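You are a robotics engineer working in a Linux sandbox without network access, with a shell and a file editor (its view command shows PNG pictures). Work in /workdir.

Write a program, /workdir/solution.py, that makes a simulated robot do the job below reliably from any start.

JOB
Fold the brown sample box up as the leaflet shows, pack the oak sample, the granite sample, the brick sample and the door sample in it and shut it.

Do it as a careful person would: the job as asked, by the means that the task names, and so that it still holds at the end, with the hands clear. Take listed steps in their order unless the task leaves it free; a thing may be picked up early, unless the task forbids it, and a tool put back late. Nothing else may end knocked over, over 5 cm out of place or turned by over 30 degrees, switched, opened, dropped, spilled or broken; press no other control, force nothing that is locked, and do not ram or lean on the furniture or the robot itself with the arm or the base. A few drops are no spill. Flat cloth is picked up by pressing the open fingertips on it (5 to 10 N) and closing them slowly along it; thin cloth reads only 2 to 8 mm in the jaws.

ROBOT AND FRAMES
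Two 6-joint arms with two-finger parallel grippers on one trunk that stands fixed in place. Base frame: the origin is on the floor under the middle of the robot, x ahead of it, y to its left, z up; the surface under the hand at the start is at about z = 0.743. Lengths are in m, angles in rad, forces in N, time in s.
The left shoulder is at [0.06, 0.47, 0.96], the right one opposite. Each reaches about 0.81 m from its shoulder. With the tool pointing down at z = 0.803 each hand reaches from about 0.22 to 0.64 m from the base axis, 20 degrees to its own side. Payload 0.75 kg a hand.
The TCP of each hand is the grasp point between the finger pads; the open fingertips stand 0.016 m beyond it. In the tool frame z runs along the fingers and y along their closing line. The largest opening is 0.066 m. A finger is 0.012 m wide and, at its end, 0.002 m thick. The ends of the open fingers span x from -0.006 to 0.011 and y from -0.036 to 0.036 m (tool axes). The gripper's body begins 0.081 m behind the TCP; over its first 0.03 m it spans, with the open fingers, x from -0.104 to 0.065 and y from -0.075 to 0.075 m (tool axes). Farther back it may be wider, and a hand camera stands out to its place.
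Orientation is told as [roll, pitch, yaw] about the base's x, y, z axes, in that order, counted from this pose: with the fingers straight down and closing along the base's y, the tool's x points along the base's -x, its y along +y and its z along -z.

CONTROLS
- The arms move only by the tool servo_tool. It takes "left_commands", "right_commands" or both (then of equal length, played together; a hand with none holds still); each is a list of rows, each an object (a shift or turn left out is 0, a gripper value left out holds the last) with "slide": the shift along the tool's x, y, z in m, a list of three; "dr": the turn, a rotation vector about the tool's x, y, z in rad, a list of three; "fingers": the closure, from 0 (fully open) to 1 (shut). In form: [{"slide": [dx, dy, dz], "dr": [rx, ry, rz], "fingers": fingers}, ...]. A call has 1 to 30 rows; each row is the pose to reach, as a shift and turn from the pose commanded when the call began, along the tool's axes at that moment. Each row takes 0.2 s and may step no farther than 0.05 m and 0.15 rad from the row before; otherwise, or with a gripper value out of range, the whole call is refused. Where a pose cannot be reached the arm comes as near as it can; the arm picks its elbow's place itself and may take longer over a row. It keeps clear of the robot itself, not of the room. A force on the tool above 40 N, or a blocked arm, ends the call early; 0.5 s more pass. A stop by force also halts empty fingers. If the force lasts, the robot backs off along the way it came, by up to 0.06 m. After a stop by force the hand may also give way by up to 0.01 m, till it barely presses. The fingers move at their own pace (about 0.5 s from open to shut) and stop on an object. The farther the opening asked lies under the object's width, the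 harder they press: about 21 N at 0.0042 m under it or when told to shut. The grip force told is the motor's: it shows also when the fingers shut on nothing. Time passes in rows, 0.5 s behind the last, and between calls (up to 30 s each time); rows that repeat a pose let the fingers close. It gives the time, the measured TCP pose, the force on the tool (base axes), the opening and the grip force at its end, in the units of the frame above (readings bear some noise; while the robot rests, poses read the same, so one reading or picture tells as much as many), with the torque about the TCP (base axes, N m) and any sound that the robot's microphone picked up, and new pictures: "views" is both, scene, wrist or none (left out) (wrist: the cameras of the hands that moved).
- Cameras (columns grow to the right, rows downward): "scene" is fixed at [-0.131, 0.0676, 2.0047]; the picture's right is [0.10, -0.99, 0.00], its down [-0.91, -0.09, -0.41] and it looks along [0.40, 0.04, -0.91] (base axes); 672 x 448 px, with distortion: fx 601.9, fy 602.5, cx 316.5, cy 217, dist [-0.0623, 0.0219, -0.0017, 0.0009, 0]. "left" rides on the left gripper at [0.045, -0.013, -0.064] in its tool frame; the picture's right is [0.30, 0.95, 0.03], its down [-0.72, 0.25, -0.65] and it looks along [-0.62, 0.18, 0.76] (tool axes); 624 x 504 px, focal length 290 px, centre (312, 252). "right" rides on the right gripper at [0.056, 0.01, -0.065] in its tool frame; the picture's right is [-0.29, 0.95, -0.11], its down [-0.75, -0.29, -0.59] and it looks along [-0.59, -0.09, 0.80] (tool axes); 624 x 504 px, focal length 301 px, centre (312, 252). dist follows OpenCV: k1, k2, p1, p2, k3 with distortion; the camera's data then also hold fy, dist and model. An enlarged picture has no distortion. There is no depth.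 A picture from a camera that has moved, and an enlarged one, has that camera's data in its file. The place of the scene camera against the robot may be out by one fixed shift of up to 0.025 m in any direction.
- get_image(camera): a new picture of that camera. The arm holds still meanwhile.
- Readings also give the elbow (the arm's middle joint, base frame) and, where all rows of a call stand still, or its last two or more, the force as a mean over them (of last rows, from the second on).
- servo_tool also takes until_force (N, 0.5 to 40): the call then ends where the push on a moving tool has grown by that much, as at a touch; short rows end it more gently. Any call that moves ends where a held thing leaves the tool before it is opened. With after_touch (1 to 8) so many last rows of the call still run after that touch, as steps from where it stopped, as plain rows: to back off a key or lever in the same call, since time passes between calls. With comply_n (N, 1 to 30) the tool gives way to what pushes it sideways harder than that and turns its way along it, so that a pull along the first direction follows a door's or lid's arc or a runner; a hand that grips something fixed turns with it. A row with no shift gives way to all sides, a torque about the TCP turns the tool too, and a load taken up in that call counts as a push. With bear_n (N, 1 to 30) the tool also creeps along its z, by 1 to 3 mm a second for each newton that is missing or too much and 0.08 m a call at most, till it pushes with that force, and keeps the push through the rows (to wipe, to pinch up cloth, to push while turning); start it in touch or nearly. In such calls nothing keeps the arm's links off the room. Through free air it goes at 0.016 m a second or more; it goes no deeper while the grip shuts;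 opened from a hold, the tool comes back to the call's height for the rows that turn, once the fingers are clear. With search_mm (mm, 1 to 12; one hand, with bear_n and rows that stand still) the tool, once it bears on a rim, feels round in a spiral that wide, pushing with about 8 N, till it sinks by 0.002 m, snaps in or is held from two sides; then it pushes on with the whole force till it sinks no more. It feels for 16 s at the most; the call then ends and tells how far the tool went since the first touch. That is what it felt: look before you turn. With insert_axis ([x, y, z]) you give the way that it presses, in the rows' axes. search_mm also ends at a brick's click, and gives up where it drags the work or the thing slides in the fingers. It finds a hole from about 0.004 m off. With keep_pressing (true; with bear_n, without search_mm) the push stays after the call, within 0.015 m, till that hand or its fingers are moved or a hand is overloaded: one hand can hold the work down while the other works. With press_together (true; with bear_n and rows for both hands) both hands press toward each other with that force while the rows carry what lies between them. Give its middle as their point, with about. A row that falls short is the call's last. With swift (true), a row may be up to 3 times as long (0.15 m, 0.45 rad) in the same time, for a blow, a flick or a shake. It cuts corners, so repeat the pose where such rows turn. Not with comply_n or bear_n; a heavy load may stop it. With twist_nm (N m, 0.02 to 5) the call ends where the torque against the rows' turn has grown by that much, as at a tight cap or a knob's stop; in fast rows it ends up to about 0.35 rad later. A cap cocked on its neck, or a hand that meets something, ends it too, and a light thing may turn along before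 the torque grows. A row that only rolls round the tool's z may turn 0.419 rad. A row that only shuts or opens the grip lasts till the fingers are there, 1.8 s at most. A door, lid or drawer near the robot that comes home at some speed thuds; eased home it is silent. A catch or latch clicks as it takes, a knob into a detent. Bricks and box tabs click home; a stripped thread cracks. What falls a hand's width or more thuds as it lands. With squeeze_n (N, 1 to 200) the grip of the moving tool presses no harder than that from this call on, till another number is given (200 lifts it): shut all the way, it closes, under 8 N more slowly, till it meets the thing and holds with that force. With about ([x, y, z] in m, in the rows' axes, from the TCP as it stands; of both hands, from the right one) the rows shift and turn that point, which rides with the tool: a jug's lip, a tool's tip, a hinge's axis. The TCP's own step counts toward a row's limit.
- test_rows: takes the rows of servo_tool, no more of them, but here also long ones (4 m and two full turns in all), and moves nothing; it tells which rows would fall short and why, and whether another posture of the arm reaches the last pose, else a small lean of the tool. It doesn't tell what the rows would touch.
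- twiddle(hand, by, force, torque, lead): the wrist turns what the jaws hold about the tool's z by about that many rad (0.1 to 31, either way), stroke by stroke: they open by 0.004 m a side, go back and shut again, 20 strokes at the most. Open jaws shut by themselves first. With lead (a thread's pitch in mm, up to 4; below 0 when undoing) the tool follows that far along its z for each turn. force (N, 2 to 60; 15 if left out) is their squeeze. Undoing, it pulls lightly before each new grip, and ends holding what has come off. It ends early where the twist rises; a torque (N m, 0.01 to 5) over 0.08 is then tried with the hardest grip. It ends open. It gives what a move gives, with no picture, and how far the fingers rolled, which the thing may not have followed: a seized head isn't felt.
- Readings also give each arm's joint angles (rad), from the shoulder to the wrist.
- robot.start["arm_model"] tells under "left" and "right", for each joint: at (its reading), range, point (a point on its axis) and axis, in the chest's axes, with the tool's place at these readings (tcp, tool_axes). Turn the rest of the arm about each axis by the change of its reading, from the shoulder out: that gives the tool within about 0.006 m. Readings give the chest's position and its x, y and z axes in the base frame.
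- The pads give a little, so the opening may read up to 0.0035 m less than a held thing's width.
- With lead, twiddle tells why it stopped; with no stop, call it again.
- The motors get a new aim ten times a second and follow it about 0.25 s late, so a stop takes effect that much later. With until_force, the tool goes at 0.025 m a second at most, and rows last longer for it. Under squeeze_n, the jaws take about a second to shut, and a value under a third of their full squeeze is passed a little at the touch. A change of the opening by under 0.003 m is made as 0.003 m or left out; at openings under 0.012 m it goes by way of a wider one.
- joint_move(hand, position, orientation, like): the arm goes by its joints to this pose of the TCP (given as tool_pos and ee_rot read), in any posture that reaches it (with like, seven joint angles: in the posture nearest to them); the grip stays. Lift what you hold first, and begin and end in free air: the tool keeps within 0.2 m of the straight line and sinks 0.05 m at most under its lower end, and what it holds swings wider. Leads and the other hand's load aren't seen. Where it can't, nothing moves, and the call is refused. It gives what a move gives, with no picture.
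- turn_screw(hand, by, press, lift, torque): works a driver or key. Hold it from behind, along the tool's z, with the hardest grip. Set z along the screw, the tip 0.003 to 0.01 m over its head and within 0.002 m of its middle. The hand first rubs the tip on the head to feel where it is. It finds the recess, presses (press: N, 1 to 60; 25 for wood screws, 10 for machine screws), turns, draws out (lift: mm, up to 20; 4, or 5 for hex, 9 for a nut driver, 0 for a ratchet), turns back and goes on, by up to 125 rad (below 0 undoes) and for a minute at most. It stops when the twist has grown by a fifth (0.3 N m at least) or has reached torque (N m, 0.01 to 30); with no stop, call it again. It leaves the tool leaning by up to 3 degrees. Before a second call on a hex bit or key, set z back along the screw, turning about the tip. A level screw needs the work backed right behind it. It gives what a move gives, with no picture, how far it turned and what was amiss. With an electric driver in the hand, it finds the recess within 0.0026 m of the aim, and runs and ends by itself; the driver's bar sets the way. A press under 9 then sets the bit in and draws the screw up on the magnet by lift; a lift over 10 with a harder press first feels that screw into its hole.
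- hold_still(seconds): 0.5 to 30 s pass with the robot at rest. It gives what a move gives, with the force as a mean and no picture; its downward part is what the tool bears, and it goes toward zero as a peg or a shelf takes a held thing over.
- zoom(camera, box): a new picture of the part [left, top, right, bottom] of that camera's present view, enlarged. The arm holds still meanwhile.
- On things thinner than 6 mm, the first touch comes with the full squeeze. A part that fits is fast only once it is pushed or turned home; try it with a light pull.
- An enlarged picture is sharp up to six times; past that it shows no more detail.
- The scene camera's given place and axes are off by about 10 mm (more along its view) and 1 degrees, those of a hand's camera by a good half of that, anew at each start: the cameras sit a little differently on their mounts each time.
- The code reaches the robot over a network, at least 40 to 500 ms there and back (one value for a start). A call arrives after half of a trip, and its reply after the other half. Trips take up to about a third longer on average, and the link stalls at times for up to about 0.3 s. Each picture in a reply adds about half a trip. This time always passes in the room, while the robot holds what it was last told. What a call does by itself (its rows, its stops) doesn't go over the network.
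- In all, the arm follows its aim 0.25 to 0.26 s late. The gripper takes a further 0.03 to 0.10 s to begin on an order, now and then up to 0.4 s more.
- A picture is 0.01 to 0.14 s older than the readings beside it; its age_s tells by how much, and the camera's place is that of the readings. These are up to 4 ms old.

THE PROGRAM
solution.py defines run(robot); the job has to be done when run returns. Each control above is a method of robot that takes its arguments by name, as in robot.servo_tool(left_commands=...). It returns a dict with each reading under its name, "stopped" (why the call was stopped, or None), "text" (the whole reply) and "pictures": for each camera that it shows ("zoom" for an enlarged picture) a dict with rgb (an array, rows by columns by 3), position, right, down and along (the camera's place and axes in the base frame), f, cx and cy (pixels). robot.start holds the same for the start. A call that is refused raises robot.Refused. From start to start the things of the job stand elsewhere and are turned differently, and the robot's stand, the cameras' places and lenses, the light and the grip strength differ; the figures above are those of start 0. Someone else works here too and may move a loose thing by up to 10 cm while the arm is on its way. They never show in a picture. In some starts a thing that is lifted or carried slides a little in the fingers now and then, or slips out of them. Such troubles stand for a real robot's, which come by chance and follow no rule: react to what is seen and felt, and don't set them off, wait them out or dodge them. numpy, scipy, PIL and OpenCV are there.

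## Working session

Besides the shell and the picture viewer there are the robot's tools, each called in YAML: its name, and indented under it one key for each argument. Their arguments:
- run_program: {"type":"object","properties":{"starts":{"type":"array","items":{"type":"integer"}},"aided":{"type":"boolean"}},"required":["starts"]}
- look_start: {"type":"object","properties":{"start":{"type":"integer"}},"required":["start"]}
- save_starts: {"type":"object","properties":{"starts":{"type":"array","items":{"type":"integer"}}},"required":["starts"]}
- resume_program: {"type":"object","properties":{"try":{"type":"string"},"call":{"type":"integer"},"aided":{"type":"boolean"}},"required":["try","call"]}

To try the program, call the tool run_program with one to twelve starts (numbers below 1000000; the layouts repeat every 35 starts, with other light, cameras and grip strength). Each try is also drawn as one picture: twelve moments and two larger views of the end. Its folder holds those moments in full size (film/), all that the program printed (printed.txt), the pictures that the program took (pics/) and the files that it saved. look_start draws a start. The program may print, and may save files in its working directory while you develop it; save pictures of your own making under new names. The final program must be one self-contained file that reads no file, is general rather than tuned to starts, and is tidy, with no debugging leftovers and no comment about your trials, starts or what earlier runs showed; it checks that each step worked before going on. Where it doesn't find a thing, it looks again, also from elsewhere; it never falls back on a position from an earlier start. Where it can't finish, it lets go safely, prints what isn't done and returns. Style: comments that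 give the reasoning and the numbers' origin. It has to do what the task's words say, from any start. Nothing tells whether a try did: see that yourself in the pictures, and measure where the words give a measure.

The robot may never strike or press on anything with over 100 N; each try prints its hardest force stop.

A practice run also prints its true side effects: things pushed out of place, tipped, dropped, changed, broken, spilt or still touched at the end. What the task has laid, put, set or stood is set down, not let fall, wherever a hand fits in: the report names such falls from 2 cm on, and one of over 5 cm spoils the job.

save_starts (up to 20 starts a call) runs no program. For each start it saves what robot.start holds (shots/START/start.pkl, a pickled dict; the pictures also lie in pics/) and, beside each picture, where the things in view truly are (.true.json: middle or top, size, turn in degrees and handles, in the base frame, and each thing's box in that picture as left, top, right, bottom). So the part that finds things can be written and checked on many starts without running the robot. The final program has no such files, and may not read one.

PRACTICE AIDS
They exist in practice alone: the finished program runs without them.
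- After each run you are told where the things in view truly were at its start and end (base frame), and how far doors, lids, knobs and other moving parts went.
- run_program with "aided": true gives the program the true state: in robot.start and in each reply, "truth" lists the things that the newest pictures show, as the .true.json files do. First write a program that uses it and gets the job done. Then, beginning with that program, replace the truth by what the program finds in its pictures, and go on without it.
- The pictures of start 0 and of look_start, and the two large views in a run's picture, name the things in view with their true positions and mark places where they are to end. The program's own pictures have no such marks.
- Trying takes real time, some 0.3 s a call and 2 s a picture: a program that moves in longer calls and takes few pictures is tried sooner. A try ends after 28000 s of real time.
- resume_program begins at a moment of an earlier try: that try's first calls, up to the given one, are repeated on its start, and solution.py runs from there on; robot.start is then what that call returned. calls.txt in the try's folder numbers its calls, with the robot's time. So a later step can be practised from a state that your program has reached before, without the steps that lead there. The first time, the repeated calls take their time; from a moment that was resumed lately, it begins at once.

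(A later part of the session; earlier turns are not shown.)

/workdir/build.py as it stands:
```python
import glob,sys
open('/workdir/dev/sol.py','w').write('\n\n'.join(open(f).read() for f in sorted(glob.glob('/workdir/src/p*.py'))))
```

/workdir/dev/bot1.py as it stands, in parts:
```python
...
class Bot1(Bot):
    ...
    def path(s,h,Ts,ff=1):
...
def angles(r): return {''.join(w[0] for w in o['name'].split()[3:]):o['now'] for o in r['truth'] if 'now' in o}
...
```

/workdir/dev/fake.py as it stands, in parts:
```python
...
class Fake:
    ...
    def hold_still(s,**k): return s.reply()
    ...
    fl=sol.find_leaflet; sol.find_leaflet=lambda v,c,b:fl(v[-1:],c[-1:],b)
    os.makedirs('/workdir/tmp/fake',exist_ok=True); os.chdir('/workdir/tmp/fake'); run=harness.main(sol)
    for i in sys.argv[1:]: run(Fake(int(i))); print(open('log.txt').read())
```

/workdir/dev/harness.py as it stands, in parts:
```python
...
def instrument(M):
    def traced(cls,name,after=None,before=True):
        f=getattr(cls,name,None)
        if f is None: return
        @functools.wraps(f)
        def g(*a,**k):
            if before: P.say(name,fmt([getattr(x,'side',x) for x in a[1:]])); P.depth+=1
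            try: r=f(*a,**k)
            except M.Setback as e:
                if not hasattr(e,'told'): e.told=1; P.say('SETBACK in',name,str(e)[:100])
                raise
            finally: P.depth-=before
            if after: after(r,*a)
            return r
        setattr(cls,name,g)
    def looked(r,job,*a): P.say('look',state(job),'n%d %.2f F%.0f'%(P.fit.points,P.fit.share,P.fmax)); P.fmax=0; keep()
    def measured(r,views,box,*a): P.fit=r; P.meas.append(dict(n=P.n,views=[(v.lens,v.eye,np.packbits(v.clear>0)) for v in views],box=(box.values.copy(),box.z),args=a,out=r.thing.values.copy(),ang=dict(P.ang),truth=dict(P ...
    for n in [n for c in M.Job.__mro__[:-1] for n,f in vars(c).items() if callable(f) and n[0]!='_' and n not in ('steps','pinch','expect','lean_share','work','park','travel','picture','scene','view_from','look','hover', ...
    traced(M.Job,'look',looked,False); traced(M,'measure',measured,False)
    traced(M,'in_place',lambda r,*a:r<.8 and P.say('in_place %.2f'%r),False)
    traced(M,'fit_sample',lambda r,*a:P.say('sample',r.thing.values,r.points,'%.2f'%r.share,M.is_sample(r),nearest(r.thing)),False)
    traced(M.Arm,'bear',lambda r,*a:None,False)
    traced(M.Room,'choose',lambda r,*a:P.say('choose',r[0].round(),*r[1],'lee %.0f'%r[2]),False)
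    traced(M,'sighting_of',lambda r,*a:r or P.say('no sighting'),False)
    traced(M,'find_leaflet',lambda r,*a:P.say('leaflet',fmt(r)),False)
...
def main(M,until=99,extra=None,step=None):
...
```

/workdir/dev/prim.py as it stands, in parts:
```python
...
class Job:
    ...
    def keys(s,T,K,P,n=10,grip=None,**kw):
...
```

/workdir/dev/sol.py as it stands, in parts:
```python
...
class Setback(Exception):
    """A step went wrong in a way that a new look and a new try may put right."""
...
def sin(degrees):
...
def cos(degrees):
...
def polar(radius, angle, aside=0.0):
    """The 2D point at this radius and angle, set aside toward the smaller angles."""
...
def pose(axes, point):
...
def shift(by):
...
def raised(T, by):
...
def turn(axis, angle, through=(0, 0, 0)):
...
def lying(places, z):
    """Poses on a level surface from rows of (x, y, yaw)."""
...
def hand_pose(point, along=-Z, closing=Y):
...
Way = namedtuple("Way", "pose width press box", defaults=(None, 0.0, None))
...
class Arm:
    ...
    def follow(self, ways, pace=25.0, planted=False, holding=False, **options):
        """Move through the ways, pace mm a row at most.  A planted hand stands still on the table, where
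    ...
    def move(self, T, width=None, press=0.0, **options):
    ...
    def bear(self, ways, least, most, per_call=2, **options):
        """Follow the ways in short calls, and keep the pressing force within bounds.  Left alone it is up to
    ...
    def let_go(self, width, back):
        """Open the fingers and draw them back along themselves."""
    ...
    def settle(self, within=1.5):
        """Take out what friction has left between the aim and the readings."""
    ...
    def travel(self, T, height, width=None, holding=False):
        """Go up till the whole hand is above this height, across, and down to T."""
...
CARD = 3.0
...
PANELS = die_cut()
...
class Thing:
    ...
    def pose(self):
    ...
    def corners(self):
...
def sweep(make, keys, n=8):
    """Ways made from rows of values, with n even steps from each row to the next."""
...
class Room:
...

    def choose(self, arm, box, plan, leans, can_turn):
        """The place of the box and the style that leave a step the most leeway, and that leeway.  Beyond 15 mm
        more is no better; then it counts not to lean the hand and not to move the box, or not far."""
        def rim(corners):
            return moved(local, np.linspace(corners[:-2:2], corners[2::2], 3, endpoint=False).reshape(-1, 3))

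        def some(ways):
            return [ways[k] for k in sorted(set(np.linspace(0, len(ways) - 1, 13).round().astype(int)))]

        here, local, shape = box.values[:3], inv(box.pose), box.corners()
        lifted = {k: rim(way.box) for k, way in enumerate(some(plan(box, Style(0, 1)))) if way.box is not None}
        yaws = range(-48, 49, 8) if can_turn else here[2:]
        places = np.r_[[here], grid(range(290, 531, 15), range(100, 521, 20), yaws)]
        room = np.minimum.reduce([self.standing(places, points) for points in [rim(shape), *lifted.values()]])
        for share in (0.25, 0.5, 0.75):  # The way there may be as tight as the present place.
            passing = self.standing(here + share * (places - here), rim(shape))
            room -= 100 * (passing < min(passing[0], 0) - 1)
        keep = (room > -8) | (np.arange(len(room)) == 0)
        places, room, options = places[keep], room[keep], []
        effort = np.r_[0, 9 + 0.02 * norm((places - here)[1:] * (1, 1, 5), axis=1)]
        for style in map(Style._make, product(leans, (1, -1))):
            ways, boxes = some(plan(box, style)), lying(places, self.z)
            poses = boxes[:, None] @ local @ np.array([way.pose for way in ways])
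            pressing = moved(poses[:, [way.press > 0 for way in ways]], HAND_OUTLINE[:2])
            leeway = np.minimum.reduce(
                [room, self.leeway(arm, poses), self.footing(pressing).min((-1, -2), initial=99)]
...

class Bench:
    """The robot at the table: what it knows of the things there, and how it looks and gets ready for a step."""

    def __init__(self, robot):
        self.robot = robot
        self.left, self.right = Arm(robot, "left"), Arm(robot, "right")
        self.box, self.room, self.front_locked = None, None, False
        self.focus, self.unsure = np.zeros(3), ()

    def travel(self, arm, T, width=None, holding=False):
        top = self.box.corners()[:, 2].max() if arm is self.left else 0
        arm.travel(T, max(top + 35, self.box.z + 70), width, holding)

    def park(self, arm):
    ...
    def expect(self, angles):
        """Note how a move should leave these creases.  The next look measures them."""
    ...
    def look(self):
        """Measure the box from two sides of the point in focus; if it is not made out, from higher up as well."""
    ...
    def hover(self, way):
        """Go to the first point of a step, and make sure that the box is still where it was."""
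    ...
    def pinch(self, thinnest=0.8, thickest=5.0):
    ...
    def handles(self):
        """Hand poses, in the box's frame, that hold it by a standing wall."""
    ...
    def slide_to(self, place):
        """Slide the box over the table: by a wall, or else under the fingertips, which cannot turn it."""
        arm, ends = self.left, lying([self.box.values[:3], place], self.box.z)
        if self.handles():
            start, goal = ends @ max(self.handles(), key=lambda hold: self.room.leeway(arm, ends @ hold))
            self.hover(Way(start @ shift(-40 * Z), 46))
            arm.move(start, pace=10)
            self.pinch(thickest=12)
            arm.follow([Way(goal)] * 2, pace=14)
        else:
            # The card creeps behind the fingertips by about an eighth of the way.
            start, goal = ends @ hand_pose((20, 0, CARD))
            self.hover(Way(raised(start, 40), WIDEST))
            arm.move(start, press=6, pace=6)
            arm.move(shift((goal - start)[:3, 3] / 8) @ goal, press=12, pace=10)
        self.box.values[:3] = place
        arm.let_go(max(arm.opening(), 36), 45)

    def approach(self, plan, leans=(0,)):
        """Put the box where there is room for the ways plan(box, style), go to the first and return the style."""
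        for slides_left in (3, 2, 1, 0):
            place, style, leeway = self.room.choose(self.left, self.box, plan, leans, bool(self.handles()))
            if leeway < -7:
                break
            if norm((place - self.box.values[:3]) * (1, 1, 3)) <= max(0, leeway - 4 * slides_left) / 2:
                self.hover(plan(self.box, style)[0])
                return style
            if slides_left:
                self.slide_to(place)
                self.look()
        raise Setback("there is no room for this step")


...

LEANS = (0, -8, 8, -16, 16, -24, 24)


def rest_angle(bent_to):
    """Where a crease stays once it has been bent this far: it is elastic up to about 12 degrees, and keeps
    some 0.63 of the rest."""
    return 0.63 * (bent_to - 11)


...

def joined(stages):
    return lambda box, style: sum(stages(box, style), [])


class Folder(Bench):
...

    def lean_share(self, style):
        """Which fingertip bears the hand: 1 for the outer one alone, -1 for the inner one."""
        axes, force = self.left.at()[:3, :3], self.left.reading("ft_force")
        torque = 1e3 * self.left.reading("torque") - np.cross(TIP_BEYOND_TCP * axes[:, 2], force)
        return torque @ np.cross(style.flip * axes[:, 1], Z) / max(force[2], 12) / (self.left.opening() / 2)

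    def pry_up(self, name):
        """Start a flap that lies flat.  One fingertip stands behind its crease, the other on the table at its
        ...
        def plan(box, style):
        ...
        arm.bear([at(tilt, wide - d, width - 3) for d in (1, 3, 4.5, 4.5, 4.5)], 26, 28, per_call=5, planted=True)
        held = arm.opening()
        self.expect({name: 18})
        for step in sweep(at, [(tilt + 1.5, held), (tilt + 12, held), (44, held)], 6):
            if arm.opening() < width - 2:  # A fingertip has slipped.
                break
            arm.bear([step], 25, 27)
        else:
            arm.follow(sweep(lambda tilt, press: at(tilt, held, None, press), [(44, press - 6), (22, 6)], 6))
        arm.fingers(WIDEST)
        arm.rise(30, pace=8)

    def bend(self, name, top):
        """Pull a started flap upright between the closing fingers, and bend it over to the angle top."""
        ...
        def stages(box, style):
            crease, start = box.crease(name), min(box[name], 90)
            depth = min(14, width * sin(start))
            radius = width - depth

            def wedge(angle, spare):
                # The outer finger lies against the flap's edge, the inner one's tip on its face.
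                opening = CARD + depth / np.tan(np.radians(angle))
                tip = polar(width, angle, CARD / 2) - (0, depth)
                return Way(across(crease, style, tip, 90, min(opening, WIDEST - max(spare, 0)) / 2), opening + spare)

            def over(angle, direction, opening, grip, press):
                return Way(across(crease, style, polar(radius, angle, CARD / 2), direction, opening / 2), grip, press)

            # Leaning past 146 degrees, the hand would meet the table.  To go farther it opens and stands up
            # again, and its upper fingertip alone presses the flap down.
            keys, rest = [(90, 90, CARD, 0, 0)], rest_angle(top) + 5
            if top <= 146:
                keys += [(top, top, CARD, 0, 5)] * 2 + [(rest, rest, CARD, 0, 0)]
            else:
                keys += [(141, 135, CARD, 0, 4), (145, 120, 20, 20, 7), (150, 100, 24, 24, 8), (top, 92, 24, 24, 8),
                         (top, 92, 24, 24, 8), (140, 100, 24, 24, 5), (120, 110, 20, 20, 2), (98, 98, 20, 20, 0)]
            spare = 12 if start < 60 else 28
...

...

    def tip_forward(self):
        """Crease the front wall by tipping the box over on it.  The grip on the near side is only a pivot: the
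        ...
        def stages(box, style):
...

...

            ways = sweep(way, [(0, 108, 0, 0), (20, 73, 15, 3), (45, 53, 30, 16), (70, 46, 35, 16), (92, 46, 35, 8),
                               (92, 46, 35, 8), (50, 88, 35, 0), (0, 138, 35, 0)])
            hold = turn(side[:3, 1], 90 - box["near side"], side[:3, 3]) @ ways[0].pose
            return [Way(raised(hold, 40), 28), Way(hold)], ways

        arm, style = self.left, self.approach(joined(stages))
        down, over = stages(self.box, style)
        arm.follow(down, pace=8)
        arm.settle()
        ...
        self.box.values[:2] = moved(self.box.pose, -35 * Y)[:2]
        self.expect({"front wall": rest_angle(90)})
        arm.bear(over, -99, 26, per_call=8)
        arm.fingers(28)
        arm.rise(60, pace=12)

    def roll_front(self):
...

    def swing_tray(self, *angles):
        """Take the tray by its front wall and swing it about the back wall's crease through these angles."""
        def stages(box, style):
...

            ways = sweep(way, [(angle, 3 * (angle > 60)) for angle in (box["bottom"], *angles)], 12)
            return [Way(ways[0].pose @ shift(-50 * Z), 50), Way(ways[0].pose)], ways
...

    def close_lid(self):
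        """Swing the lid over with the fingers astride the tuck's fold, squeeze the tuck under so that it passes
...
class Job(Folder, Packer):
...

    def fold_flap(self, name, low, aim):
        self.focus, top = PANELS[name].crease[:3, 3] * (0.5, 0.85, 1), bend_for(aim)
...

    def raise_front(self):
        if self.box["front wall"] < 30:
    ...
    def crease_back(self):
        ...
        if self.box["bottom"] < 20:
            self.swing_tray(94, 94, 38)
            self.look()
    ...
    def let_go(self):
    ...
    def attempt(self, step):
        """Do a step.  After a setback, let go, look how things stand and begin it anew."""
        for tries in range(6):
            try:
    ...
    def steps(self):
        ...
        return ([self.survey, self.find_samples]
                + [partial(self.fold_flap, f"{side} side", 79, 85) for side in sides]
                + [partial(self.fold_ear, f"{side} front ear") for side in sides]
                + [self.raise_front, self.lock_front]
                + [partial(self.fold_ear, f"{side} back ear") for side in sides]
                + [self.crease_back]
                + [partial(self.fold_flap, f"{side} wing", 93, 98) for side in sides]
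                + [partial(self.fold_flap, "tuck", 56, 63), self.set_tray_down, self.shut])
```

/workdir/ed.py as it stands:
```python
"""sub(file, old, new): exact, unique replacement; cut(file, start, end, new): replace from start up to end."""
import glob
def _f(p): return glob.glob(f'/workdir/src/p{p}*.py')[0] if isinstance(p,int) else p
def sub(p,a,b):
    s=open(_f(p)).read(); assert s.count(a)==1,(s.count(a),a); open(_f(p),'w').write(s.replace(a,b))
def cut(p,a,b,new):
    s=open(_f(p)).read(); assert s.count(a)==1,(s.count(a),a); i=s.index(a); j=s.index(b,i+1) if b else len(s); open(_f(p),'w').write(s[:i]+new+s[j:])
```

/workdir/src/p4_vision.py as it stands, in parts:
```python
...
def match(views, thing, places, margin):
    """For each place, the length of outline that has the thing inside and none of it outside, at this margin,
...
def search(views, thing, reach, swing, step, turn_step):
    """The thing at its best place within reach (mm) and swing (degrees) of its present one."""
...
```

```bash
cd /workdir && python3 - <<'E'
from ed import *
cut(8,"def rest_angle","def joined",'''# A crease keeps this share of the angle to which it was bent, if it is held there: it creeps for some 10 s.
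KEEPS, CREEP_TIME = 0.6, 10


''')
sub(8,"LEANS = (0, -8, 8, -16, 16, -24, 24)\n\n\n","LEANS = (0, -8, 8, -16, 16, -24, 24)\n")
sub(8,"    def lean_share(self",'''    def let_creep(self):
        self.robot.hold_still(seconds=CREEP_TIME)

    def lean_share(self''')
sub(8,"        else:\n            arm.follow(sweep(lambda tilt, press","        else:\n            self.let_creep()\n            arm.follow(sweep(lambda tilt, press")
cut(8,"            # Leaning past 146","    def tip_forward",'''            # Leaning past 141 degrees, the hand would come close to the table.  To go farther it opens and stands
            # up again, and its upper fingertip alone presses the flap down.
            spare, rest, firm = 12 if start < 60 else 28, KEEPS * top + 4, (min(top, 141), min(top, 141), CARD, 0, 4)
            onward = [[firm, (rest, rest, CARD, 0, 0)]] if top <= 141 else [
                [firm, (145, 120, 20, 20, 7), (150, 100, 24, 24, 8), (top, 92, 24, 24, 8)],
                [(top, 92, 24, 24, 8), (140, 100, 24, 24, 5), (120, 110, 20, 20, 2), (rest, rest, 20, 20, 0)]]
            return ([Way(raised(wedge(start, spare).pose, 25), wedge(start, spare).width)],
                    sweep(wedge, [(start, spare), (start, -3)], 3) + sweep(wedge, [(start, -3), (90, -3)], 20),
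                    sweep(over, [(90, 90, CARD, 0, 0), firm]), *(sweep(over, keys) for keys in onward))

        style = self.approach(joined(stages), LEANS)
        _, upright, *onward, back = stages(self.box, style)
        arm.settle()
        self.expect({name: KEEPS * top})
        arm.follow(upright, pace=6)
        self.pinch()
        for ways in onward:
            arm.follow(ways)
            self.let_creep()
        arm.follow(back)
        arm.let_go(34, 35)

    def turn_ear(self, name, top):
        """Take an ear from above and turn it in.  The right hand rests on the box, which would turn along."""
        def stages(box, style):
            crease, start = box.crease(name), box[name]
            up = np.sign(crease[2, 1])

            def way(angle, above=0, grip=0):
                return Way(crease @ turn(Y, -angle) @ hand_pose((33, up * (11 + above), 0), -up * Y, style.flip * Z),
                           grip, 2 * (grip == 0))

            return ([way(start, 30, 28), way(start, 0, 28)],
                    sweep(way, [[start], [top]], 28), sweep(way, [[top], [KEEPS * top + 3]], 10))

        arm, style = self.left, self.approach(joined(stages), steadied=True)
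        down, round_, back = stages(self.box, style)
        arm.follow(down, pace=8)
        arm.settle(2)
        self.pinch()
        self.expect({name: KEEPS * top})
        arm.follow(round_)
        self.let_creep()
        arm.follow(back)
        arm.let_go(30, 35)
        self.park(self.right)

''')
sub(8,"rest_angle(90)","KEEPS * 90")
sub(8,"""            ways = sweep(way, [(0, 108, 0, 0), (20, 73, 15, 3), (45, 53, 30, 16), (70, 46, 35, 16), (92, 46, 35, 8),
                               (92, 46, 35, 8), (50, 88, 35, 0), (0, 138, 35, 0)])
""","""            ways = sweep(way, [(0, 108, 0, 0), (20, 73, 15, 3), (45, 53, 30, 16), (70, 46, 35, 16), (92, 46, 35, 8)])
""")
sub(8,"""            return [Way(raised(hold, 40), 28), Way(hold)], ways
""","""            return ([Way(raised(hold, 40), 28), Way(hold)], ways,
                    sweep(way, [(92, 46, 35, 8), (50, 88, 35, 0), (0, 138, 35, 0)]))
""")
sub(8,"down, over = stages","down, over, back = stages")
sub(8,"""        arm.bear(over, -99, 26, per_call=8)
""","""        arm.bear(over, -99, 26, per_call=8)
        self.let_creep()
        arm.bear(back, -99, 26, per_call=8)
""")
sub(8,'''    def swing_tray(self, *angles):
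        """Take the tray by its front wall and swing it about the back wall's crease through these angles."""''',
'''    def swing_tray(self, *angles):
        """Take the tray by its front wall and swing it about the back wall's crease to each of these angles."""''')
cut(8,"            ways = sweep(way, [(angle, 3 *","    def close_lid",'''            keys = [(angle, 3 * (angle > 60)) for angle in (box["bottom"], *angles)]
            hold = way(*keys[0]).pose
            return [Way(hold @ shift(-50 * Z), 50), Way(hold)], *(sweep(way, ends, 12) for ends in zip(keys, keys[1:]))

        arm, style = self.left, self.approach(joined(stages), LEANS)
        down, *creasing, last = stages(self.box, style)
        arm.follow(down, pace=8)
        self.pinch(6, 12)
        self.expect({"bottom": angles[-1]})
        for ways in creasing:
            arm.follow(ways)
            self.let_creep()
        arm.follow(last)
        arm.let_go(44, 60)

''')
# planner
sub(6,"def choose(self, arm, box, plan, leans, can_turn):","def choose(self, arm, box, plan, leans, can_turn, other_needs):")
sub(6,"""        keep = (room > -8)""","""        room = np.minimum(room, other_needs(lying(places, self.z)))
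        keep = (room > -8)""")
cut(7,"    def approach(self",None,'''    def rests(self, boxes):
        """For each pose of the box, poses in which the right hand could rest on its front end, leaning away from
        the left hand, and the leeway that each leaves."""
        spots, leans = ((-75, 59), (45, 60)) if self.front_locked else ((-182, CARD + 2), (30, 43))
        rests = [hand_pose((x, *spots), np.r_[polar(sin(lean), toward), -cos(lean)], np.r_[polar(1, toward + 90), 0])
                 for x, lean, toward in product((-55, 0, 55), leans, (70, 90, 110))]
        poses = boxes[:, None] @ np.array(rests)
        return poses, self.room.leeway(self.right, poses[:, :, None])

    def steady(self):
        poses, leeway = self.rests(self.box.pose[None])
        rest = poses[0, leeway.argmax()]
        self.travel(self.right, raised(rest, 25), 20)
        self.right.move(rest, press=4, pace=5)
        self.right.bear([Way(rest, None, 10)] * 3, 9, 14, per_call=1)

    def approach(self, plan, leans=(0,), steadied=False):
        """Put the box where there is room for the ways plan(box, style), go to the first and return the style."""
        def other_needs(boxes):
            return self.rests(boxes)[1].max(1) if steadied else np.inf

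        for slides_left in (3, 2, 1, 0):
            place, style, leeway = self.room.choose(self.left, self.box, plan, leans, bool(self.handles()), other_needs)
            if leeway < -7:
                break
            if norm((place - self.box.values[:3]) * (1, 1, 3)) <= max(0, leeway - 4 * slides_left) / 2:
                self.hover(plan(self.box, style)[0])
                if steadied:
                    self.steady()
                return style
            if slides_left:
                self.slide_to(place)
                self.look()
        raise Setback("there is no room for this step")
''')
sub(7,"""        top = self.box.corners()[:, 2].max() if arm is self.left else 0
        arm.travel(T, max(top + 35, self.box.z + 70), width, holding)""","""        top = self.box.corners()[:, 2].max() if arm is self.left else self.box.z + 56
        arm.travel(T, max(top + 35, self.box.z + 70), width, holding)""")
cut(9,"    def fold_flap","    def raise_front",'''    def fold_flap(self, name, enough, aim, farthest):
        self.focus, top = PANELS[name].crease[:3, 3] * (0.5, 0.85, 1), aim / KEEPS
        for _ in range(8):
            if self.box[name] >= enough:
                return
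            if self.box[name] < 12:
                self.pry_up(name)
            else:
                self.bend(name, top)
                top = min(top + 4, farthest)
            self.look()
        raise Setback(f"the {name} does not stay folded")

    def fold_ear(self, name, enough, aim):
        self.focus, top = 20 * Z, aim / KEEPS
        for _ in range(4):
            if self.box[name] >= enough:
                return
            self.turn_ear(name, top)
            top += 5
            self.look()
        raise Setback(f"the {name} does not stay folded")

''')
sub(9,'side", 79, 85)','side", 78, 83.5, 141)')
sub(9,'front ear")','front ear", 77, 85)'); sub(9,'back ear")','back ear", 81, 89)')
sub(9,'wing", 93, 98)','wing", 91, 98, 174)'); sub(9,'"tuck", 56, 63)','"tuck", 55, 62, 115)')
sub('dev/harness.py',"'expect',","'expect','rests','let_creep',")
sub('dev/fake.py',"run=harness.main(sol)","run=harness.main(sol,until=int(os.environ.get('U',99)))")
E
cat > solution.py <<'E'
import sys; sys.path.insert(0,'/workdir/dev')
import sol, harness
run=harness.main(sol)
E
sed -i 's/for tries in range(6)/for tries in range(3)/' src/p9*; export OMP_NUM_THREADS=1; timeout 500 ./py dev/fake.py 7 | grep -v "look\|sample" | cut -d' ' -f3- | cut -c1-70 | paste -sd'|' 
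```

```text
 survey |  no sighting|  leaflet [676.  320.   -6.7] 0.9| fold_flap far side 78 83.5 141|  pry_up far side|   choose [439. 310.   7.] 0 1 lee 22|  bend far side 139.2|   choose [439. 310.   7.] 0 1 lee 22| fold_flap near side 78 83.5 141|  pry_up near side|   choose [440. 310.   7.] 0 1 lee 26|  bend near side 139.2|   choose [440. 310.   7.] 0 1 lee 46| fold_ear far front ear 77 85|  turn_ear far front ear 141.7|   choose [440. 310.   7.] 0 1 lee 13|   steady | fold_ear near front ear 77 85|  turn_ear near front ear 141.7|   choose [440. 310.   7.] 0 1 lee 13|   steady | raise_front |  tip_forward |   choose [440. 320.   0.] 0 -1 lee 22|   slide_to [440. 320.   0.]|   choose [440. 320.   0.] 0 -1 lee 22| lock_front |  roll_front |   choose [440. 285.   0.] -8 -1 lee 16|   ! heard: click|   ! heard: click|   ! heard: click| fold_ear far back ear 81 89|  turn_ear far back ear 148.3|   choose [410. 260.   0.] 0 -1 lee 17|   slide_to [410. 260.   0.]|   choose [410. 260.   0.] 0 -1 lee 17|   steady | fold_ear near back ear 81 89|  turn_ear near back ear 148.3|   choose [410. 260.   0.] 0 -1 lee 17|   steady | crease_back |  swing_tray 94 94 38|   choose [410. 260.   0.] 0 -1 lee 48| fold_flap far wing 91 98 174|  pry_up far wing|   choose [410. 260.   0.] 16 -1 lee 29|  bend far wing 163.3|   choose [425. 380. -24.] 0 -1 lee 17|   slide_to [425. 380. -24.]|   choose [425. 380. -24.] 0 -1 lee 17| fold_flap near wing 91 98 174|  pry_up near wing|   choose [425. 340. -24.] 0 1 lee 31|   slide_to [425. 340. -24.]|   choose [425. 340. -24.] 0 1 lee 31|  bend near wing 163.3|   choose [425. 340. -24.] 8 1 lee 17| fold_flap tuck 55 62 115|  pry_up tuck|   choose [425. 280. -24.] 0 1 lee 19|   slide_to [425. 280. -24.]|   choose [425. 280. -24.] 0 1 lee 19|  bend tuck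 103.3|   choose [425. 280. -24.] 0 1 lee 33| set_tray_down |  swing_tray 0|   choose [425. 280. -24.] 0 -1 lee 53| shut |  close_lid |   choose [426. 280. -24.] 0 1 lee 61| DONE 432 277 -24.0| real 230s cpu 227s|
```

```bash
cd /workdir && python3 - <<'E'
from ed import *
sub(9,"swing_tray(94, 94, 38)","swing_tray(94, 38)")
cut(7,"        def other_needs(boxes):","        for slides_left",'''        def other_needs(boxes):
            holds = boxes[:, None] @ np.array(self.handles() or [ON_BOTTOM])
            sliding = np.r_[np.inf, self.room.leeway(self.left, holds[1:, :, None]).max(1) + 5]
            return np.minimum(sliding, self.rests(boxes)[1].max(1)) if steadied else sliding

''')
sub(7,"ends @ hand_pose((20, 0, CARD))","ends @ ON_BOTTOM")
sub(7,"\n\nclass Bench:","ON_BOTTOM = hand_pose((0, 20, CARD))\n\n\nclass Bench:")
E
python3 build.py
```

```text
(no output)
```

run_program:
  starts: [11,14,1,7]
  aided: true

```text
start 11: the program ran to its end; ended at 1993 s after 752 calls; force stops 5, the hardest at 54 N; side effects: none; picture: runs/067_start11/film.png
truly, at the start (base frame, m): brown sample box middle [0.407, 0.134, 0.733], turned 0.0 degrees; oak sample middle [0.626, -0.083, 0.742], turned 39.0 degrees; brown sample box inside top [0.407, 0.135, 0.734], turned 0.0 degrees; granite sample middle [0.425, -0.229, 0.742], turned -29.0 degrees; brick sample middle [0.386, -0.139, 0.741], turned -52.0 degrees; door sample middle [0.524, -0.229, 0.74], turned -112.0 degrees; brown sample box back wall middle [0.406, 0.243, 0.733], turned to -0.0 degrees (shut 90.0, open 0.0); brown sample box left side middle [0.282, 0.133, 0.733], turned to 0.0 degrees (shut 90.0, open 0.0); brown sample box left back ear middle [0.282,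 0.241, 0.733], turned to 0.0 degrees (shut 90.0, open 0.0); brown sample box front wall middle [0.407, 0.024, 0.733], turned to -0.0 degrees (shut 90.0, open 0.0); brown sample box right side middle [0.531, 0.134, 0.733], turned to 0.0 degrees (shut 90.0, open 0.0); brown sample box right back ear middle [0.53, 0.241, 0.733], turned to 0.0 degrees (shut 90.0, open 0.0); brown sample box wall top middle [0.407, -0.007, 0.733], turned to -0.0 degrees (shut 90.0, open 0.0); brown sample box left front ear middle [0.283, 0.026, 0.733], turned to -0.0 degrees (shut 90.0, open 0.0); brown sample box lid middle [0.406, 0.347, 0.733], turned to 0.0 degrees (shut 90.0, open 0.0); brown sample box right front ear middle [0.531, 0.026, 0.733], turned to -0.0 degrees (shut 90.0, open 0.0)
truly, at the end (base frame, m): brown sample box middle [0.444, 0.033, 0.733], turned 22.0 degrees; oak sample middle [0.633, -0.092, 0.742], turned 50.0 degrees; brown sample box inside top [0.443, 0.034, 0.734], turned 22.0 degrees; granite sample middle [0.425, -0.229, 0.742], turned -29.0 degrees; brick sample middle [0.385, -0.141, 0.741], turned -55.0 degrees; door sample middle [0.524, -0.229, 0.74], turned -112.0 degrees; brown sample box lid flap middle [0.364, 0.226, 0.911], turned to 50.3 degrees (shut 90.0, open 0.0); brown sample box left lid wing middle [0.303, 0.144, 0.841], turned to 100.5 degrees (shut 90.0, open 0.0); brown sample box lid middle [0.379, 0.191, 0.826], turned to 20.3 degrees (shut 90.0, open 0.0); brown sample box right lid wing middle [0.465, 0.21, 0.841], turned to 103.1 degrees (shut 90.0, open 0.0); brown sample box left back ear middle [0.351, 0.081, 0.761], turned to 86.1 degrees (shut 90.0, open 0.0); brown sample box back wall middle [0.404, 0.129, 0.748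], turned to 34.5 degrees (shut 90.0, open 0.0); brown sample box right back ear middle [0.475, 0.131, 0.76], turned to 88.0 degrees (shut 90.0, open 0.0); brown sample box left side middle [0.354, -0.004, 0.76], turned to 88.9 degrees (shut 90.0, open 0.0); brown sample box wall top middle [0.473, -0.04, 0.788], turned to 81.4 degrees (shut 90.0, open 0.0); brown sample box right side middle [0.533, 0.069, 0.76], turned to 90.8 degrees (shut 90.0, open 0.0)
truly, parts that move: brown sample box back wall turns from 90 (shut) to 0 (open) degrees: -0 at the start, -2 to 90.5 on the way, 34.5 at the end; brown sample box left side turns from 90 (shut) to 0 (open) degrees: 0 at the start, 0 to 138.4 on the way, 88.9 at the end; brown sample box left back ear turns from 90 (shut) to 0 (open) degrees: 0 at the start, -5.6 to 146.5 on the way, 86.1 at the end; brown sample box front wall turns from 90 (shut) to 0 (open) degrees: -0 at the start, -0.3 to 93.3 on the way, 89.6 at the end; brown sample box right side turns from 90 (shut) to 0 (open) degrees: 0 at the start, 0 to 139.4 on the way, 90.8 at the end; brown sample box right back ear turns from 90 (shut) to 0 (open) degrees: 0 at the start, -6.9 to 149.6 on the way, 88 at the end; brown sample box wall top turns from 90 (shut) to 0 (open) degrees: -0 at the start, -0 to 96.3 on the way, 81.4 at the end; brown sample box left front ear turns from 90 (shut) to 0 (open) degrees: -0 at the start, -5.5 to 141.5 on the way, 89.6 at the end

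start 14: the program ran to its end; ended at 817 s after 306 calls; force stops 1, the hardest at 40 N; side effects: none; picture: runs/067_start14/film.png
truly, at the start (base frame, m): brown sample box middle [0.447, 0.251, 0.747], turned -31.0 degrees; oak sample middle [0.422, -0.026, 0.756], turned 108.0 degrees; brown sample box inside top [0.448, 0.253, 0.749], turned -31.0 degrees; granite sample middle [0.342, -0.046, 0.756], turned -63.0 degrees; brick sample middle [0.534, -0.006, 0.755], turned 133.0 degrees; door sample middle [0.494, -0.169, 0.755], turned -30.0 degrees; brown sample box front wall middle [0.391, 0.157, 0.747], turned to -0.0 degrees (shut 90.0, open 0.0); brown sample box wall top middle [0.375, 0.131, 0.747], turned to -0.0 degrees (shut 90.0, open 0.0); brown sample box left front ear middle [0.285, 0.223, 0.747], turned to -0.0 degrees (shut 90.0, open 0.0); brown sample box inner wall middle [0.359, 0.105, 0.747], turned to -0.0 degrees (shut 90.0, open 0.0); brown sample box left side middle [0.341, 0.315, 0.747], turned to 0.0 degrees (shut 90.0, open 0.0); brown sample box right front ear middle [0.498, 0.095, 0.747], turned to -0.0 degrees (shut 90.0, open 0.0); brown sample box right side middle [0.554, 0.187, 0.747], turned to 0.0 degrees (shut 90.0, open 0.0); brown sample box back wall middle [0.503, 0.345, 0.747], turned to -0.0 degrees (shut 90.0, open 0.0); brown sample box left back ear middle [0.396, 0.407, 0.747], turned to 0.0 degrees (shut 90.0, open 0.0); brown sample box right back ear middle [0.609, 0.28, 0.747], turned to 0.0 degrees (shut 90.0, open 0.0)
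truly, at the end (base frame, m): brown sample box middle [0.488, 0.299, 0.747], turned -26.0 degrees; oak sample middle [0.422, -0.026, 0.756], turned 108.0 degrees; brown sample box inside top [0.488, 0.301, 0.749], turned -26.0 degrees; granite sample middle [0.342, -0.046, 0.756], turned -63.0 degrees; brick sample middle [0.534, -0.006, 0.755], turned 133.0 degrees; door sample middle [0.494, -0.169, 0.755], turned -30.0 degrees; brown sample box inner wall middle [0.433, 0.187, 0.818], turned to 1.5 degrees (shut 90.0, open 0.0); brown sample box wall top middle [0.434, 0.189, 0.787], turned to 43.9 degrees (shut 90.0, open 0.0); brown sample box left front ear middle [0.387, 0.257, 0.779], turned to 82.6 degrees (shut 90.0, open 0.0); brown sample box front wall middle [0.443, 0.207, 0.766], turned to 41.9 degrees (shut 90.0, open 0.0); brown sample box right front ear middle [0.516, 0.194, 0.778], turned to 82.6 degrees (shut 90.0, open 0.0); brown sample box left side middle [0.398, 0.343, 0.775], turned to 81.7 degrees (shut 90.0, open 0.0); brown sample box right side middle [0.578, 0.255, 0.775], turned to 81.8 degrees (shut 90.0, open 0.0); brown sample box left back ear middle [0.444, 0.44, 0.774], turned to -1.1 degrees (shut 90.0, open 0.0); brown sample box right back ear middle [0.626, 0.351, 0.774], turned to -1.1 degrees (shut 90.0, open 0.0); brown sample box back wall middle [0.536, 0.397, 0.747], turned to -0.1 degrees (shut 90.0, open 0.0)
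truly, parts that move: brown sample box front wall turns from 90 (shut) to 0 (open) degrees: -0 at the start, -0.5 to 94 on the way, 41.9 at the end; brown sample box wall top turns from 90 (shut) to 0 (open) degrees: -0 at the start, -0 to 78.8 on the way, 43.9 at the end; brown sample box left front ear turns from 90 (shut) to 0 (open) degrees: -0 at the start, -5.3 to 139.4 on the way, 82.6 at the end; brown sample box inner wall turns from 90 (shut) to 0 (open) degrees: -0 at the start, -1.9 to 13.3 on the way, 1.5 at the end; brown sample box left side turns from 90 (shut) to 0 (open) degrees: 0 at the start, 0 to 138.2 on the way, 81.7 at the end; brown sample box right front ear turns from 90 (shut) to 0 (open) degrees: -0 at the start, -5.8 to 139.1 on the way, 82.6 at the end; brown sample box right side turns from 90 (shut) to 0 (open) degrees: 0 at the start, 0 to 138.5 on the way, 81.8 at the end; brown sample box back wall turns from 90 (shut) to 0 (open) degrees: -0 at the start, -2.2 to 0.7 on the way, -0.1 at the end

start 1: the program ran to its end; ended at 964 s after 376 calls; force stops 1, the hardest at 40 N; side effects: none; picture: runs/067_start1/film.png
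truly, at the start (base frame, m): brown sample box middle [0.473, 0.166, 0.732], turned -17.0 degrees; oak sample middle [0.427, -0.122, 0.741], turned 47.0 degrees; brown sample box inside top [0.473, 0.167, 0.734], turned -17.0 degrees; granite sample middle [0.522, -0.228, 0.741], turned -84.0 degrees; brick sample middle [0.351, -0.209, 0.74], turned -66.0 degrees; door sample middle [0.569, -0.08, 0.739], turned 177.0 degrees; brown sample box left front ear middle [0.323, 0.098, 0.732], turned to -0.0 degrees (shut 90.0, open 0.0); brown sample box front wall middle [0.441, 0.061, 0.732], turned to -0.0 degrees (shut 90.0, open 0.0); brown sample box wall top middle [0.433, 0.031, 0.732], turned to -0.0 degrees (shut 90.0, open 0.0); brown sample box inner wall middle [0.424, 0.002, 0.732], turned to -0.0 degrees (shut 90.0, open 0.0); brown sample box left side middle [0.354, 0.201, 0.732], turned to 0.0 degrees (shut 90.0, open 0.0); brown sample box right front ear middle [0.561, 0.027, 0.732], turned to -0.0 degrees (shut 90.0, open 0.0); brown sample box left back ear middle [0.385, 0.304, 0.732], turned to 0.0 degrees (shut 90.0, open 0.0); brown sample box back wall middle [0.504, 0.27, 0.732], turned to -0.0 degrees (shut 90.0, open 0.0); brown sample box right side middle [0.592, 0.13, 0.732], turned to 0.0 degrees (shut 90.0, open 0.0); brown sample box right back ear middle [0.623, 0.233, 0.732], turned to 0.0 degrees (shut 90.0, open 0.0)
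truly, at the end (base frame, m): brown sample box middle [0.499, 0.293, 0.732], turned -16.0 degrees; oak sample middle [0.427, -0.122, 0.741], turned 47.0 degrees; brown sample box inside top [0.499, 0.294, 0.734], turned -16.0 degrees; granite sample middle [0.522, -0.228, 0.741], turned -84.0 degrees; brick sample middle [0.351, -0.209, 0.74], turned -66.0 degrees; door sample middle [0.569, -0.08, 0.739], turned 177.0 degrees; brown sample box inner wall middle [0.467, 0.186, 0.81], turned to 2.3 degrees (shut 90.0, open 0.0); brown sample box wall top middle [0.467, 0.183, 0.78], turned to 40.3 degrees (shut 90.0, open 0.0); brown sample box front wall middle [0.471, 0.198, 0.754], turned to 53.1 degrees (shut 90.0, open 0.0); brown sample box left front ear middle [0.407, 0.234, 0.764], turned to 81.4 degrees (shut 90.0, open 0.0); brown sample box right front ear middle [0.544, 0.194, 0.763], turned to 82.2 degrees (shut 90.0, open 0.0); brown sample box left side middle [0.402, 0.321, 0.76], turned to 81.9 degrees (shut 90.0, open 0.0); brown sample box right side middle [0.595, 0.265, 0.76], turned to 82.5 degrees (shut 90.0, open 0.0); brown sample box back wall middle [0.529, 0.398, 0.732], turned to -0.0 degrees (shut 90.0, open 0.0); brown sample box left back ear middle [0.432, 0.424, 0.759], turned to -1.1 degrees (shut 90.0, open 0.0); brown sample box right back ear middle [0.625, 0.368, 0.759], turned to -1.0 degrees (shut 90.0, open 0.0)
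truly, parts that move: brown sample box left front ear turns from 90 (shut) to 0 (open) degrees: -0 at the start, -5.1 to 130.8 on the way, 81.4 at the end; brown sample box front wall turns from 90 (shut) to 0 (open) degrees: -0 at the start, -1.3 to 93.8 on the way, 53.1 at the end; brown sample box wall top turns from 90 (shut) to 0 (open) degrees: -0 at the start, -0 to 71.1 on the way, 40.3 at the end; brown sample box inner wall turns from 90 (shut) to 0 (open) degrees: -0 at the start, -0 to 14.3 on the way, 2.3 at the end; brown sample box left side turns from 90 (shut) to 0 (open) degrees: 0 at the start, 0 to 138.1 on the way, 81.9 at the end; brown sample box right front ear turns from 90 (shut) to 0 (open) degrees: -0 at the start, -6.3 to 138.3 on the way, 82.2 at the end; brown sample box left back ear turns from 90 (shut) to 0 (open) degrees: 0 at the start, -5.2 to 1.1 on the way, -1.1 at the end; brown sample box back wall turns from 90 (shut) to 0 (open) degrees: -0 at the start, -2 to 1.1 on the way, -0 at the end

start 7: the program ran to its end; ended at 678 s after 268 calls; force stops 0; side effects: none; picture: runs/067_start7/film.png
truly, at the start (base frame, m): brown sample box middle [0.439, 0.31, 0.739], turned 7.0 degrees; oak sample middle [0.417, -0.06, 0.748], turned -166.0 degrees; brown sample box inside top [0.438, 0.312, 0.74], turned 7.0 degrees; granite sample middle [0.258, -0.12, 0.748], turned -95.0 degrees; brick sample middle [0.321, -0.037, 0.747], turned 161.0 degrees; door sample middle [0.562, -0.124, 0.747], turned 103.0 degrees; brown sample box front wall middle [0.453, 0.202, 0.739], turned to -0.0 degrees (shut 90.0, open 0.0); brown sample box left side middle [0.315, 0.294, 0.739], turned to 0.0 degrees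 (shut 90.0, open 0.0); brown sample box wall top middle [0.457, 0.171, 0.739], turned to -0.0 degrees (shut 90.0, open 0.0); brown sample box left front ear middle [0.33, 0.187, 0.739], turned to -0.0 degrees (shut 90.0, open 0.0); brown sample box inner wall middle [0.461, 0.141, 0.739], turned to -0.0 degrees (shut 90.0, open 0.0); brown sample box back wall middle [0.424, 0.418, 0.739], turned to -0.0 degrees (shut 90.0, open 0.0); brown sample box left back ear middle [0.302, 0.401, 0.739], turned to 0.0 degrees (shut 90.0, open 0.0); brown sample box right side middle [0.562, 0.326, 0.739], turned to 0.0 degrees (shut 90.0, open 0.0); brown sample box right front ear middle [0.576, 0.22, 0.739], turned to -0.0 degrees (shut 90.0, open 0.0); brown sample box right back ear middle [0.548, 0.433, 0.739], turned to 0.0 degrees (shut 90.0, open 0.0)
truly, at the end (base frame, m): brown sample box middle [0.462, 0.337, 0.739], turned 11.0 degrees; oak sample middle [0.417, -0.06, 0.748], turned -166.0 degrees; brown sample box inside top [0.462, 0.338, 0.741], turned 11.0 degrees; granite sample middle [0.258, -0.12, 0.748], turned -95.0 degrees; brick sample middle [0.321, -0.037, 0.747], turned 161.0 degrees; door sample middle [0.562, -0.124, 0.747], turned 103.0 degrees; brown sample box left front ear middle [0.386, 0.212, 0.766], turned to 1.8 degrees (shut 90.0, open 0.0); brown sample box left side middle [0.364, 0.317, 0.766], turned to 82.6 degrees (shut 90.0, open 0.0); brown sample box front wall middle [0.484, 0.229, 0.739], turned to 0.9 degrees (shut 90.0, open 0.0); brown sample box wall top middle [0.49, 0.199, 0.74], turned to 1.0 degrees (shut 90.0, open 0.0); brown sample box inner wall middle [0.496, 0.169, 0.741], turned to 0.6 degrees (shut 90.0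, open 0.0); brown sample box right front ear middle [0.548, 0.271, 0.77], turned to 83.1 degrees (shut 90.0, open 0.0); brown sample box left back ear middle [0.342, 0.422, 0.766], turned to -1.1 degrees (shut 90.0, open 0.0); brown sample box right side middle [0.56, 0.356, 0.766], turned to 82.2 degrees (shut 90.0, open 0.0); brown sample box back wall middle [0.44, 0.444, 0.739], turned to 0.0 degrees (shut 90.0, open 0.0); brown sample box right back ear middle [0.539, 0.462, 0.766], turned to -1.1 degrees (shut 90.0, open 0.0)
truly, parts that move: brown sample box front wall turns from 90 (shut) to 0 (open) degrees: -0 at the start, -0.6 to 2.1 on the way, 0.9 at the end; brown sample box left side turns from 90 (shut) to 0 (open) degrees: 0 at the start, 0 to 139.1 on the way, 82.6 at the end; brown sample box wall top turns from 90 (shut) to 0 (open) degrees: -0 at the start, -0.1 to 1.9 on the way, 1 at the end; brown sample box left front ear turns from 90 (shut) to 0 (open) degrees: -0 at the start, -6.7 to 10.3 on the way, 1.8 at the end; brown sample box inner wall turns from 90 (shut) to 0 (open) degrees: -0 at the start, -0 to 0.6 on the way, 0.6 at the end; brown sample box back wall turns from 90 (shut) to 0 (open) degrees: -0 at the start, -2.7 to 0.2 on the way, 0 at the end; brown sample box left back ear turns from 90 (shut) to 0 (open) degrees: 0 at the start, -6.8 to 0.1 on the way, -1.1 at the end; brown sample box right side turns from 90 (shut) to 0 (open) degrees: 0 at the start, 0 to 138.3 on the way, 82.2 at the end
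```

```bash
cd /workdir; cat > lg <<'E'
#!/usr/bin/env python3
"""lg RUN [from call] [drop pattern]: compact log"""
import sys,glob,re
r=sys.argv[1]; a=int(sys.argv[2]) if len(sys.argv)>2 else 0; drop=sys.argv[3] if len(sys.argv)>3 else 'sample |choose|fold_|leaflet|survey|steady|let_go|raise_front|lock_front|no sighting'
for d in sorted(glob.glob('/workdir/runs/'+r) or glob.glob('/workdir/runs/'+r+'_*')):
    o=[]
    for l in open(d+'/log.txt'):
        w=l.split()
        if not w[0].isdigit() or int(w[0])<a or re.search(drop,l) and not re.search('SETBACK|FAILED',l): continue
        t=' '.join(w[2:]); t=re.sub(r'STOP stopped in row \d+ \(\w+ hand\): the held thing.*','left!',t); t=re.sub(r'stopped in row \d+ \((\w+) hand\): the force on the tool passed its limit at (\d+).*',r'force \1 \2',t)
        t=re.sub(r' \(d[-\d,]+ t0\)| n\d+','',t); t=re.sub(r'(\d)\.\d\b',r'\1',t).replace('. ',' ').replace('.]',']')
        o.append(('\n' if o and o[-1].startswith('@') else '')+('@'+w[0]+' ' if re.match('look|SETB|FAIL|DONE',t) else '')+t.replace('look ','',1 if t.startswith('look') else 0))
    print('==',d.split('/')[-1]); print('; '.join(o).replace('; \n','\n'))
E
./lg 067
```

```text
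== 067_start1
find_samples; pry_up far side; slide_to [425 220 -17]; @79 428 209 -18 0.96 F18
@105 422 213 -19 rs=9/7 0.98 F30; pry_up far side; @132 413 218 -18 rs=17/20 0.98 F30
bend far side 139; slide_to [455 280 -18]; @142 459 272 -18 0.96 F22
@159 456 268 -17 rs=81/82 0.99 F11; pry_up near side; slide_to [515 280 0]; @172 515 282 0 rs=84/82 0.95 F11
@201 523 281 1 ls=17/17 0.94 F37; bend near side 139; slide_to [500 280 0]; @214 501 280 0 0.96 F12
left!; @234 500 282 1 ls=82/82 0.85 F12
turn_ear far front ear 141; slide_to [470 300 -24]; @245 471 299 -23 0.95 F6
@264 479 299 -24 rfe=93/82 0.96 F8; turn_ear near front ear 141; slide_to [485 260 -8]; @275 488 260 -7 0.91 F8
@303 458 268 2 rs=81/82 lfe=79/78 0.95 F9; tip_forward; slide_to [500 300 -16]; @315 502 301 -15 0.91 F8
@338 494 267 -14 fw=47/49 rs=79/80 lfe=79/80 0.90 F23; roll_front; in_place 0.67; STOP force left 40; @349 SETBACK in bear force left 40
@356 496 290 -17 fw=47/53 wt=0/40 iw=0/2 rs=81/82 0.80 F30; roll_front; in_place 0.55; @361 SETBACK in roll_front the fingers have not got hold of the card
@366 496 289 -17 0.83 F8; roll_front; in_place 0.47; @372 496 289 -17 0.81 F9
@376 SETBACK in roll_front the fingers have not got hold of the card; @376 FAILED [('run', 92), ('attempt', 1527)] GiveUp(Setback('the fingers have not got hold of the card'))
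real 774s cpu 81s
== 067_start11
find_samples; pry_up far side; @98 399 143 0 rs=8/7 0.99 F28
pry_up far side; @128 393 145 1 rs=22/20 0.98 F29
bend far side 139; @145 393 146 1 rs=83/83 0.99 F14
pry_up near side; slide_to [440 140 0]; @158 440 139 0 0.98 F10
STOP force left 48; @179 SETBACK in pry_up force left 48
@186 440 138 0 ls=4/4 0.98 F36; pry_up near side; STOP force left 43; @208 SETBACK in bear force left 43
@216 443 138 1 ls=19/19 0.98 F34; bend near side 139; @232 443 139 1 ls=81/82 0.93 F13
turn_ear far front ear 141; slide_to [365 200 0]; @245 365 199 0 0.91 F9
@265 370 200 -0 rfe=98/83 0.95 F9; turn_ear near front ear 141; slide_to [410 200 0]; @278 410 197 0 0.97 F10
@298 411 198 1 lfe=84/84 0.98 F7; tip_forward; slide_to [425 280 -8]; @311 425 278 -7 0.98 F8
@334 419 243 -8 fw=49/50 0.98 F25; roll_front; slide_to [425 260 -16]; @346 425 260 -15 0.98 F8
! heard: click, click; @375 433 271 -15 fw=90/90 wt=90/80 iw=90/99 rs=91/89 ls=88/89 rfe=98/90 lfe=85/90 0.97 F33
turn_ear far back ear 148; slide_to [425 240 -16]; @386 425 242 -15 0.96 F8
@407 426 244 -16 rbe=89/89 0.92 F10; turn_ear near back ear 148; @427 427 247 -16 lbe=92/87 0.94 F8
crease_back; swing_tray 94 38; @440 428 250 -15 (d-7,-7,0 t37) b=36 bw=-0/38 0.93 F13
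pry_up far wing; left!; @480 414 252 -14 (d-7,-8,0 t36) rs=93/91 rlw=17/19 0.97 F30
bend far wing 163; slide_to [395 100 24]; @491 393 103 23 (d2,-7,1 t35) 0.94 F5
@509 398 94 30 (d6,-6,0 t35) bw=0/36 rlw=82/81 0.94 F9; bend far wing 167; left!; left!; @535 400 95 34 (d6,-4,1 t35) rlw=103/103 0.94 F10
pry_up near wing; slide_to [500 100 24]; @549 498 102 24 (d4,-4,-0 t35) b=33 0.92 F7
STOP force left 54; @568 SETBACK in pry_up force left 54
@575 498 102 24 (d4,-5,0 t35) llw=3/3 0.93 F39; pry_up near wing; STOP force left 52; @598 SETBACK in pry_up force left 52
@605 499 101 23 (d4,-5,1 t35) llw=19/19 0.92 F33; bend near wing 163; @625 501 96 20 (d4,-6,0 t35) llw=100/101 0.96 F8
pry_up tuck; STOP force left 51; @649 SETBACK in pry_up force left 51
@656 501 95 20 (d3,-6,0 t35) lf=19/17 0.95 F32; bend tuck 103; @669 501 96 20 (d2,-6,0 t35) lf=61/61 0.98 F12
set_tray_down; swing_tray 0; slide_to [440 140 24]; in_place 0.79; @682 439 142 23 (d4,-7,-0 t35) 0.89 F7
@696 435 142 24 b=-0 bw=34/35 rs=91/91 0.92 F9; shut; close_lid; slide_to [395 220 16]; @710 398 219 16 0.84 F7
@736 SETBACK in look the box does not look as it should; @744 SETBACK in look the box does not look as it should
@752 SETBACK in look the box does not look as it should; @752 FAILED [('run', 92), ('attempt', 1527)] GiveUp(Setback('the box does not look as it should'))
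real 1663s cpu 218s
== 067_start14
find_samples; pry_up far side; STOP force left 40; @93 SETBACK in bear force left 40
@100 429 258 -32 rs=14/12 0.97 F29; bend far side 139; @107 SETBACK in bend the fingers have not got hold of the card
@112 421 266 -33 rs=19/17 0.98 F9; bend far side 139; @127 420 265 -34 rs=81/82 0.99 F10
pry_up near side; slide_to [470 260 -24]; @140 469 262 -24 rs=84/82 0.96 F8
left!; @174 469 261 -24 ls=24/24 0.97 F35
bend near side 139; @189 471 260 -25 ls=82/82 0.90 F12
turn_ear far front ear 141; slide_to [455 280 -24]; @200 456 276 -25 0.96 F8
@223 464 273 -27 rfe=100/83 0.96 F8; turn_ear near front ear 141; @244 462 275 -26 lfe=83/83 0.98 F5
tip_forward; slide_to [470 300 -24]; @256 471 294 -25 0.96 F9
@278 460 261 -26 fw=48/49 rs=81/80 0.97 F24; roll_front; @306 479 300 -26 fw=92/42 wt=90/44 iw=90/2 0.66 F33
@306 FAILED [('run', 92), ('attempt', 1524), ('lock_front', 1488)] GiveUp("the inner wall's tabs have not clicked home"); real 671s cpu 68s
== 067_start7
find_samples; pry_up far side; ! left hand out of reach, approached as far as the arm can: row 1 (row 1: the arm can't take that pose from this posture; short by 0 m and 0.087 rad); @98 431 312 7 rs=3/3 0.98 F28
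pry_up far side; left!; @133 425 313 7 rs=18/20 0.98 F34
bend far side 139; @147 422 314 7 rs=81/82 0.99 F10
pry_up near side; in_place 0.43; @155 422 316 7 0.84 F4
@184 429 317 8 rs=83/82 ls=14/14 0.89 F39; bend near side 139; in_place 0.44; @192 429 317 8 0.90 F5
@205 429 318 8 ls=82/83 0.89 F14; turn_ear far front ear 141; @226 433 320 7 rfe=85/83 0.95 F7
turn_ear near front ear 141; STOP stopped in row 10 (left hand): the arm was blocked; the commanded pose is now the measured one; @238 SETBACK in turn_ear stopped in row 10 (left hand): the arm was blocked; the commanded pose is now the measured one
@246 402 321 17 lfe=99/2 0.97 F7; tip_forward; slide_to [440 360 8]; @258 439 360 8 0.96 F7
! left hand out of reach, approached as far as the arm can: row 7 (row 7: the arm would meet the other arm; short by 0.003 m and 0.017 rad); ! left hand out of reach, approached as far as the arm can: row 3 (row 3: the arm would meet the other arm; short by 0.005 m and 0.017 rad); @266 SETBACK in bear a pose was out of reach
! left hand out of reach, approached as far as the arm can: row 7 (row 7: the arm would meet the other arm; short by 0.013 m and 0 rad); @267 SETBACK in let_go a pose was out of reach
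! left hand out of reach, approached as far as the arm can: row 4 (row 4: the arm would meet the other arm; short by 0.009 m and 0 rad); @268 SETBACK in let_go a pose was out of reach
@268 FAILED [('run', 92), ('attempt', 1527)] GiveUp(Setback('a pose was out of reach')); real 545s cpu 62s
```

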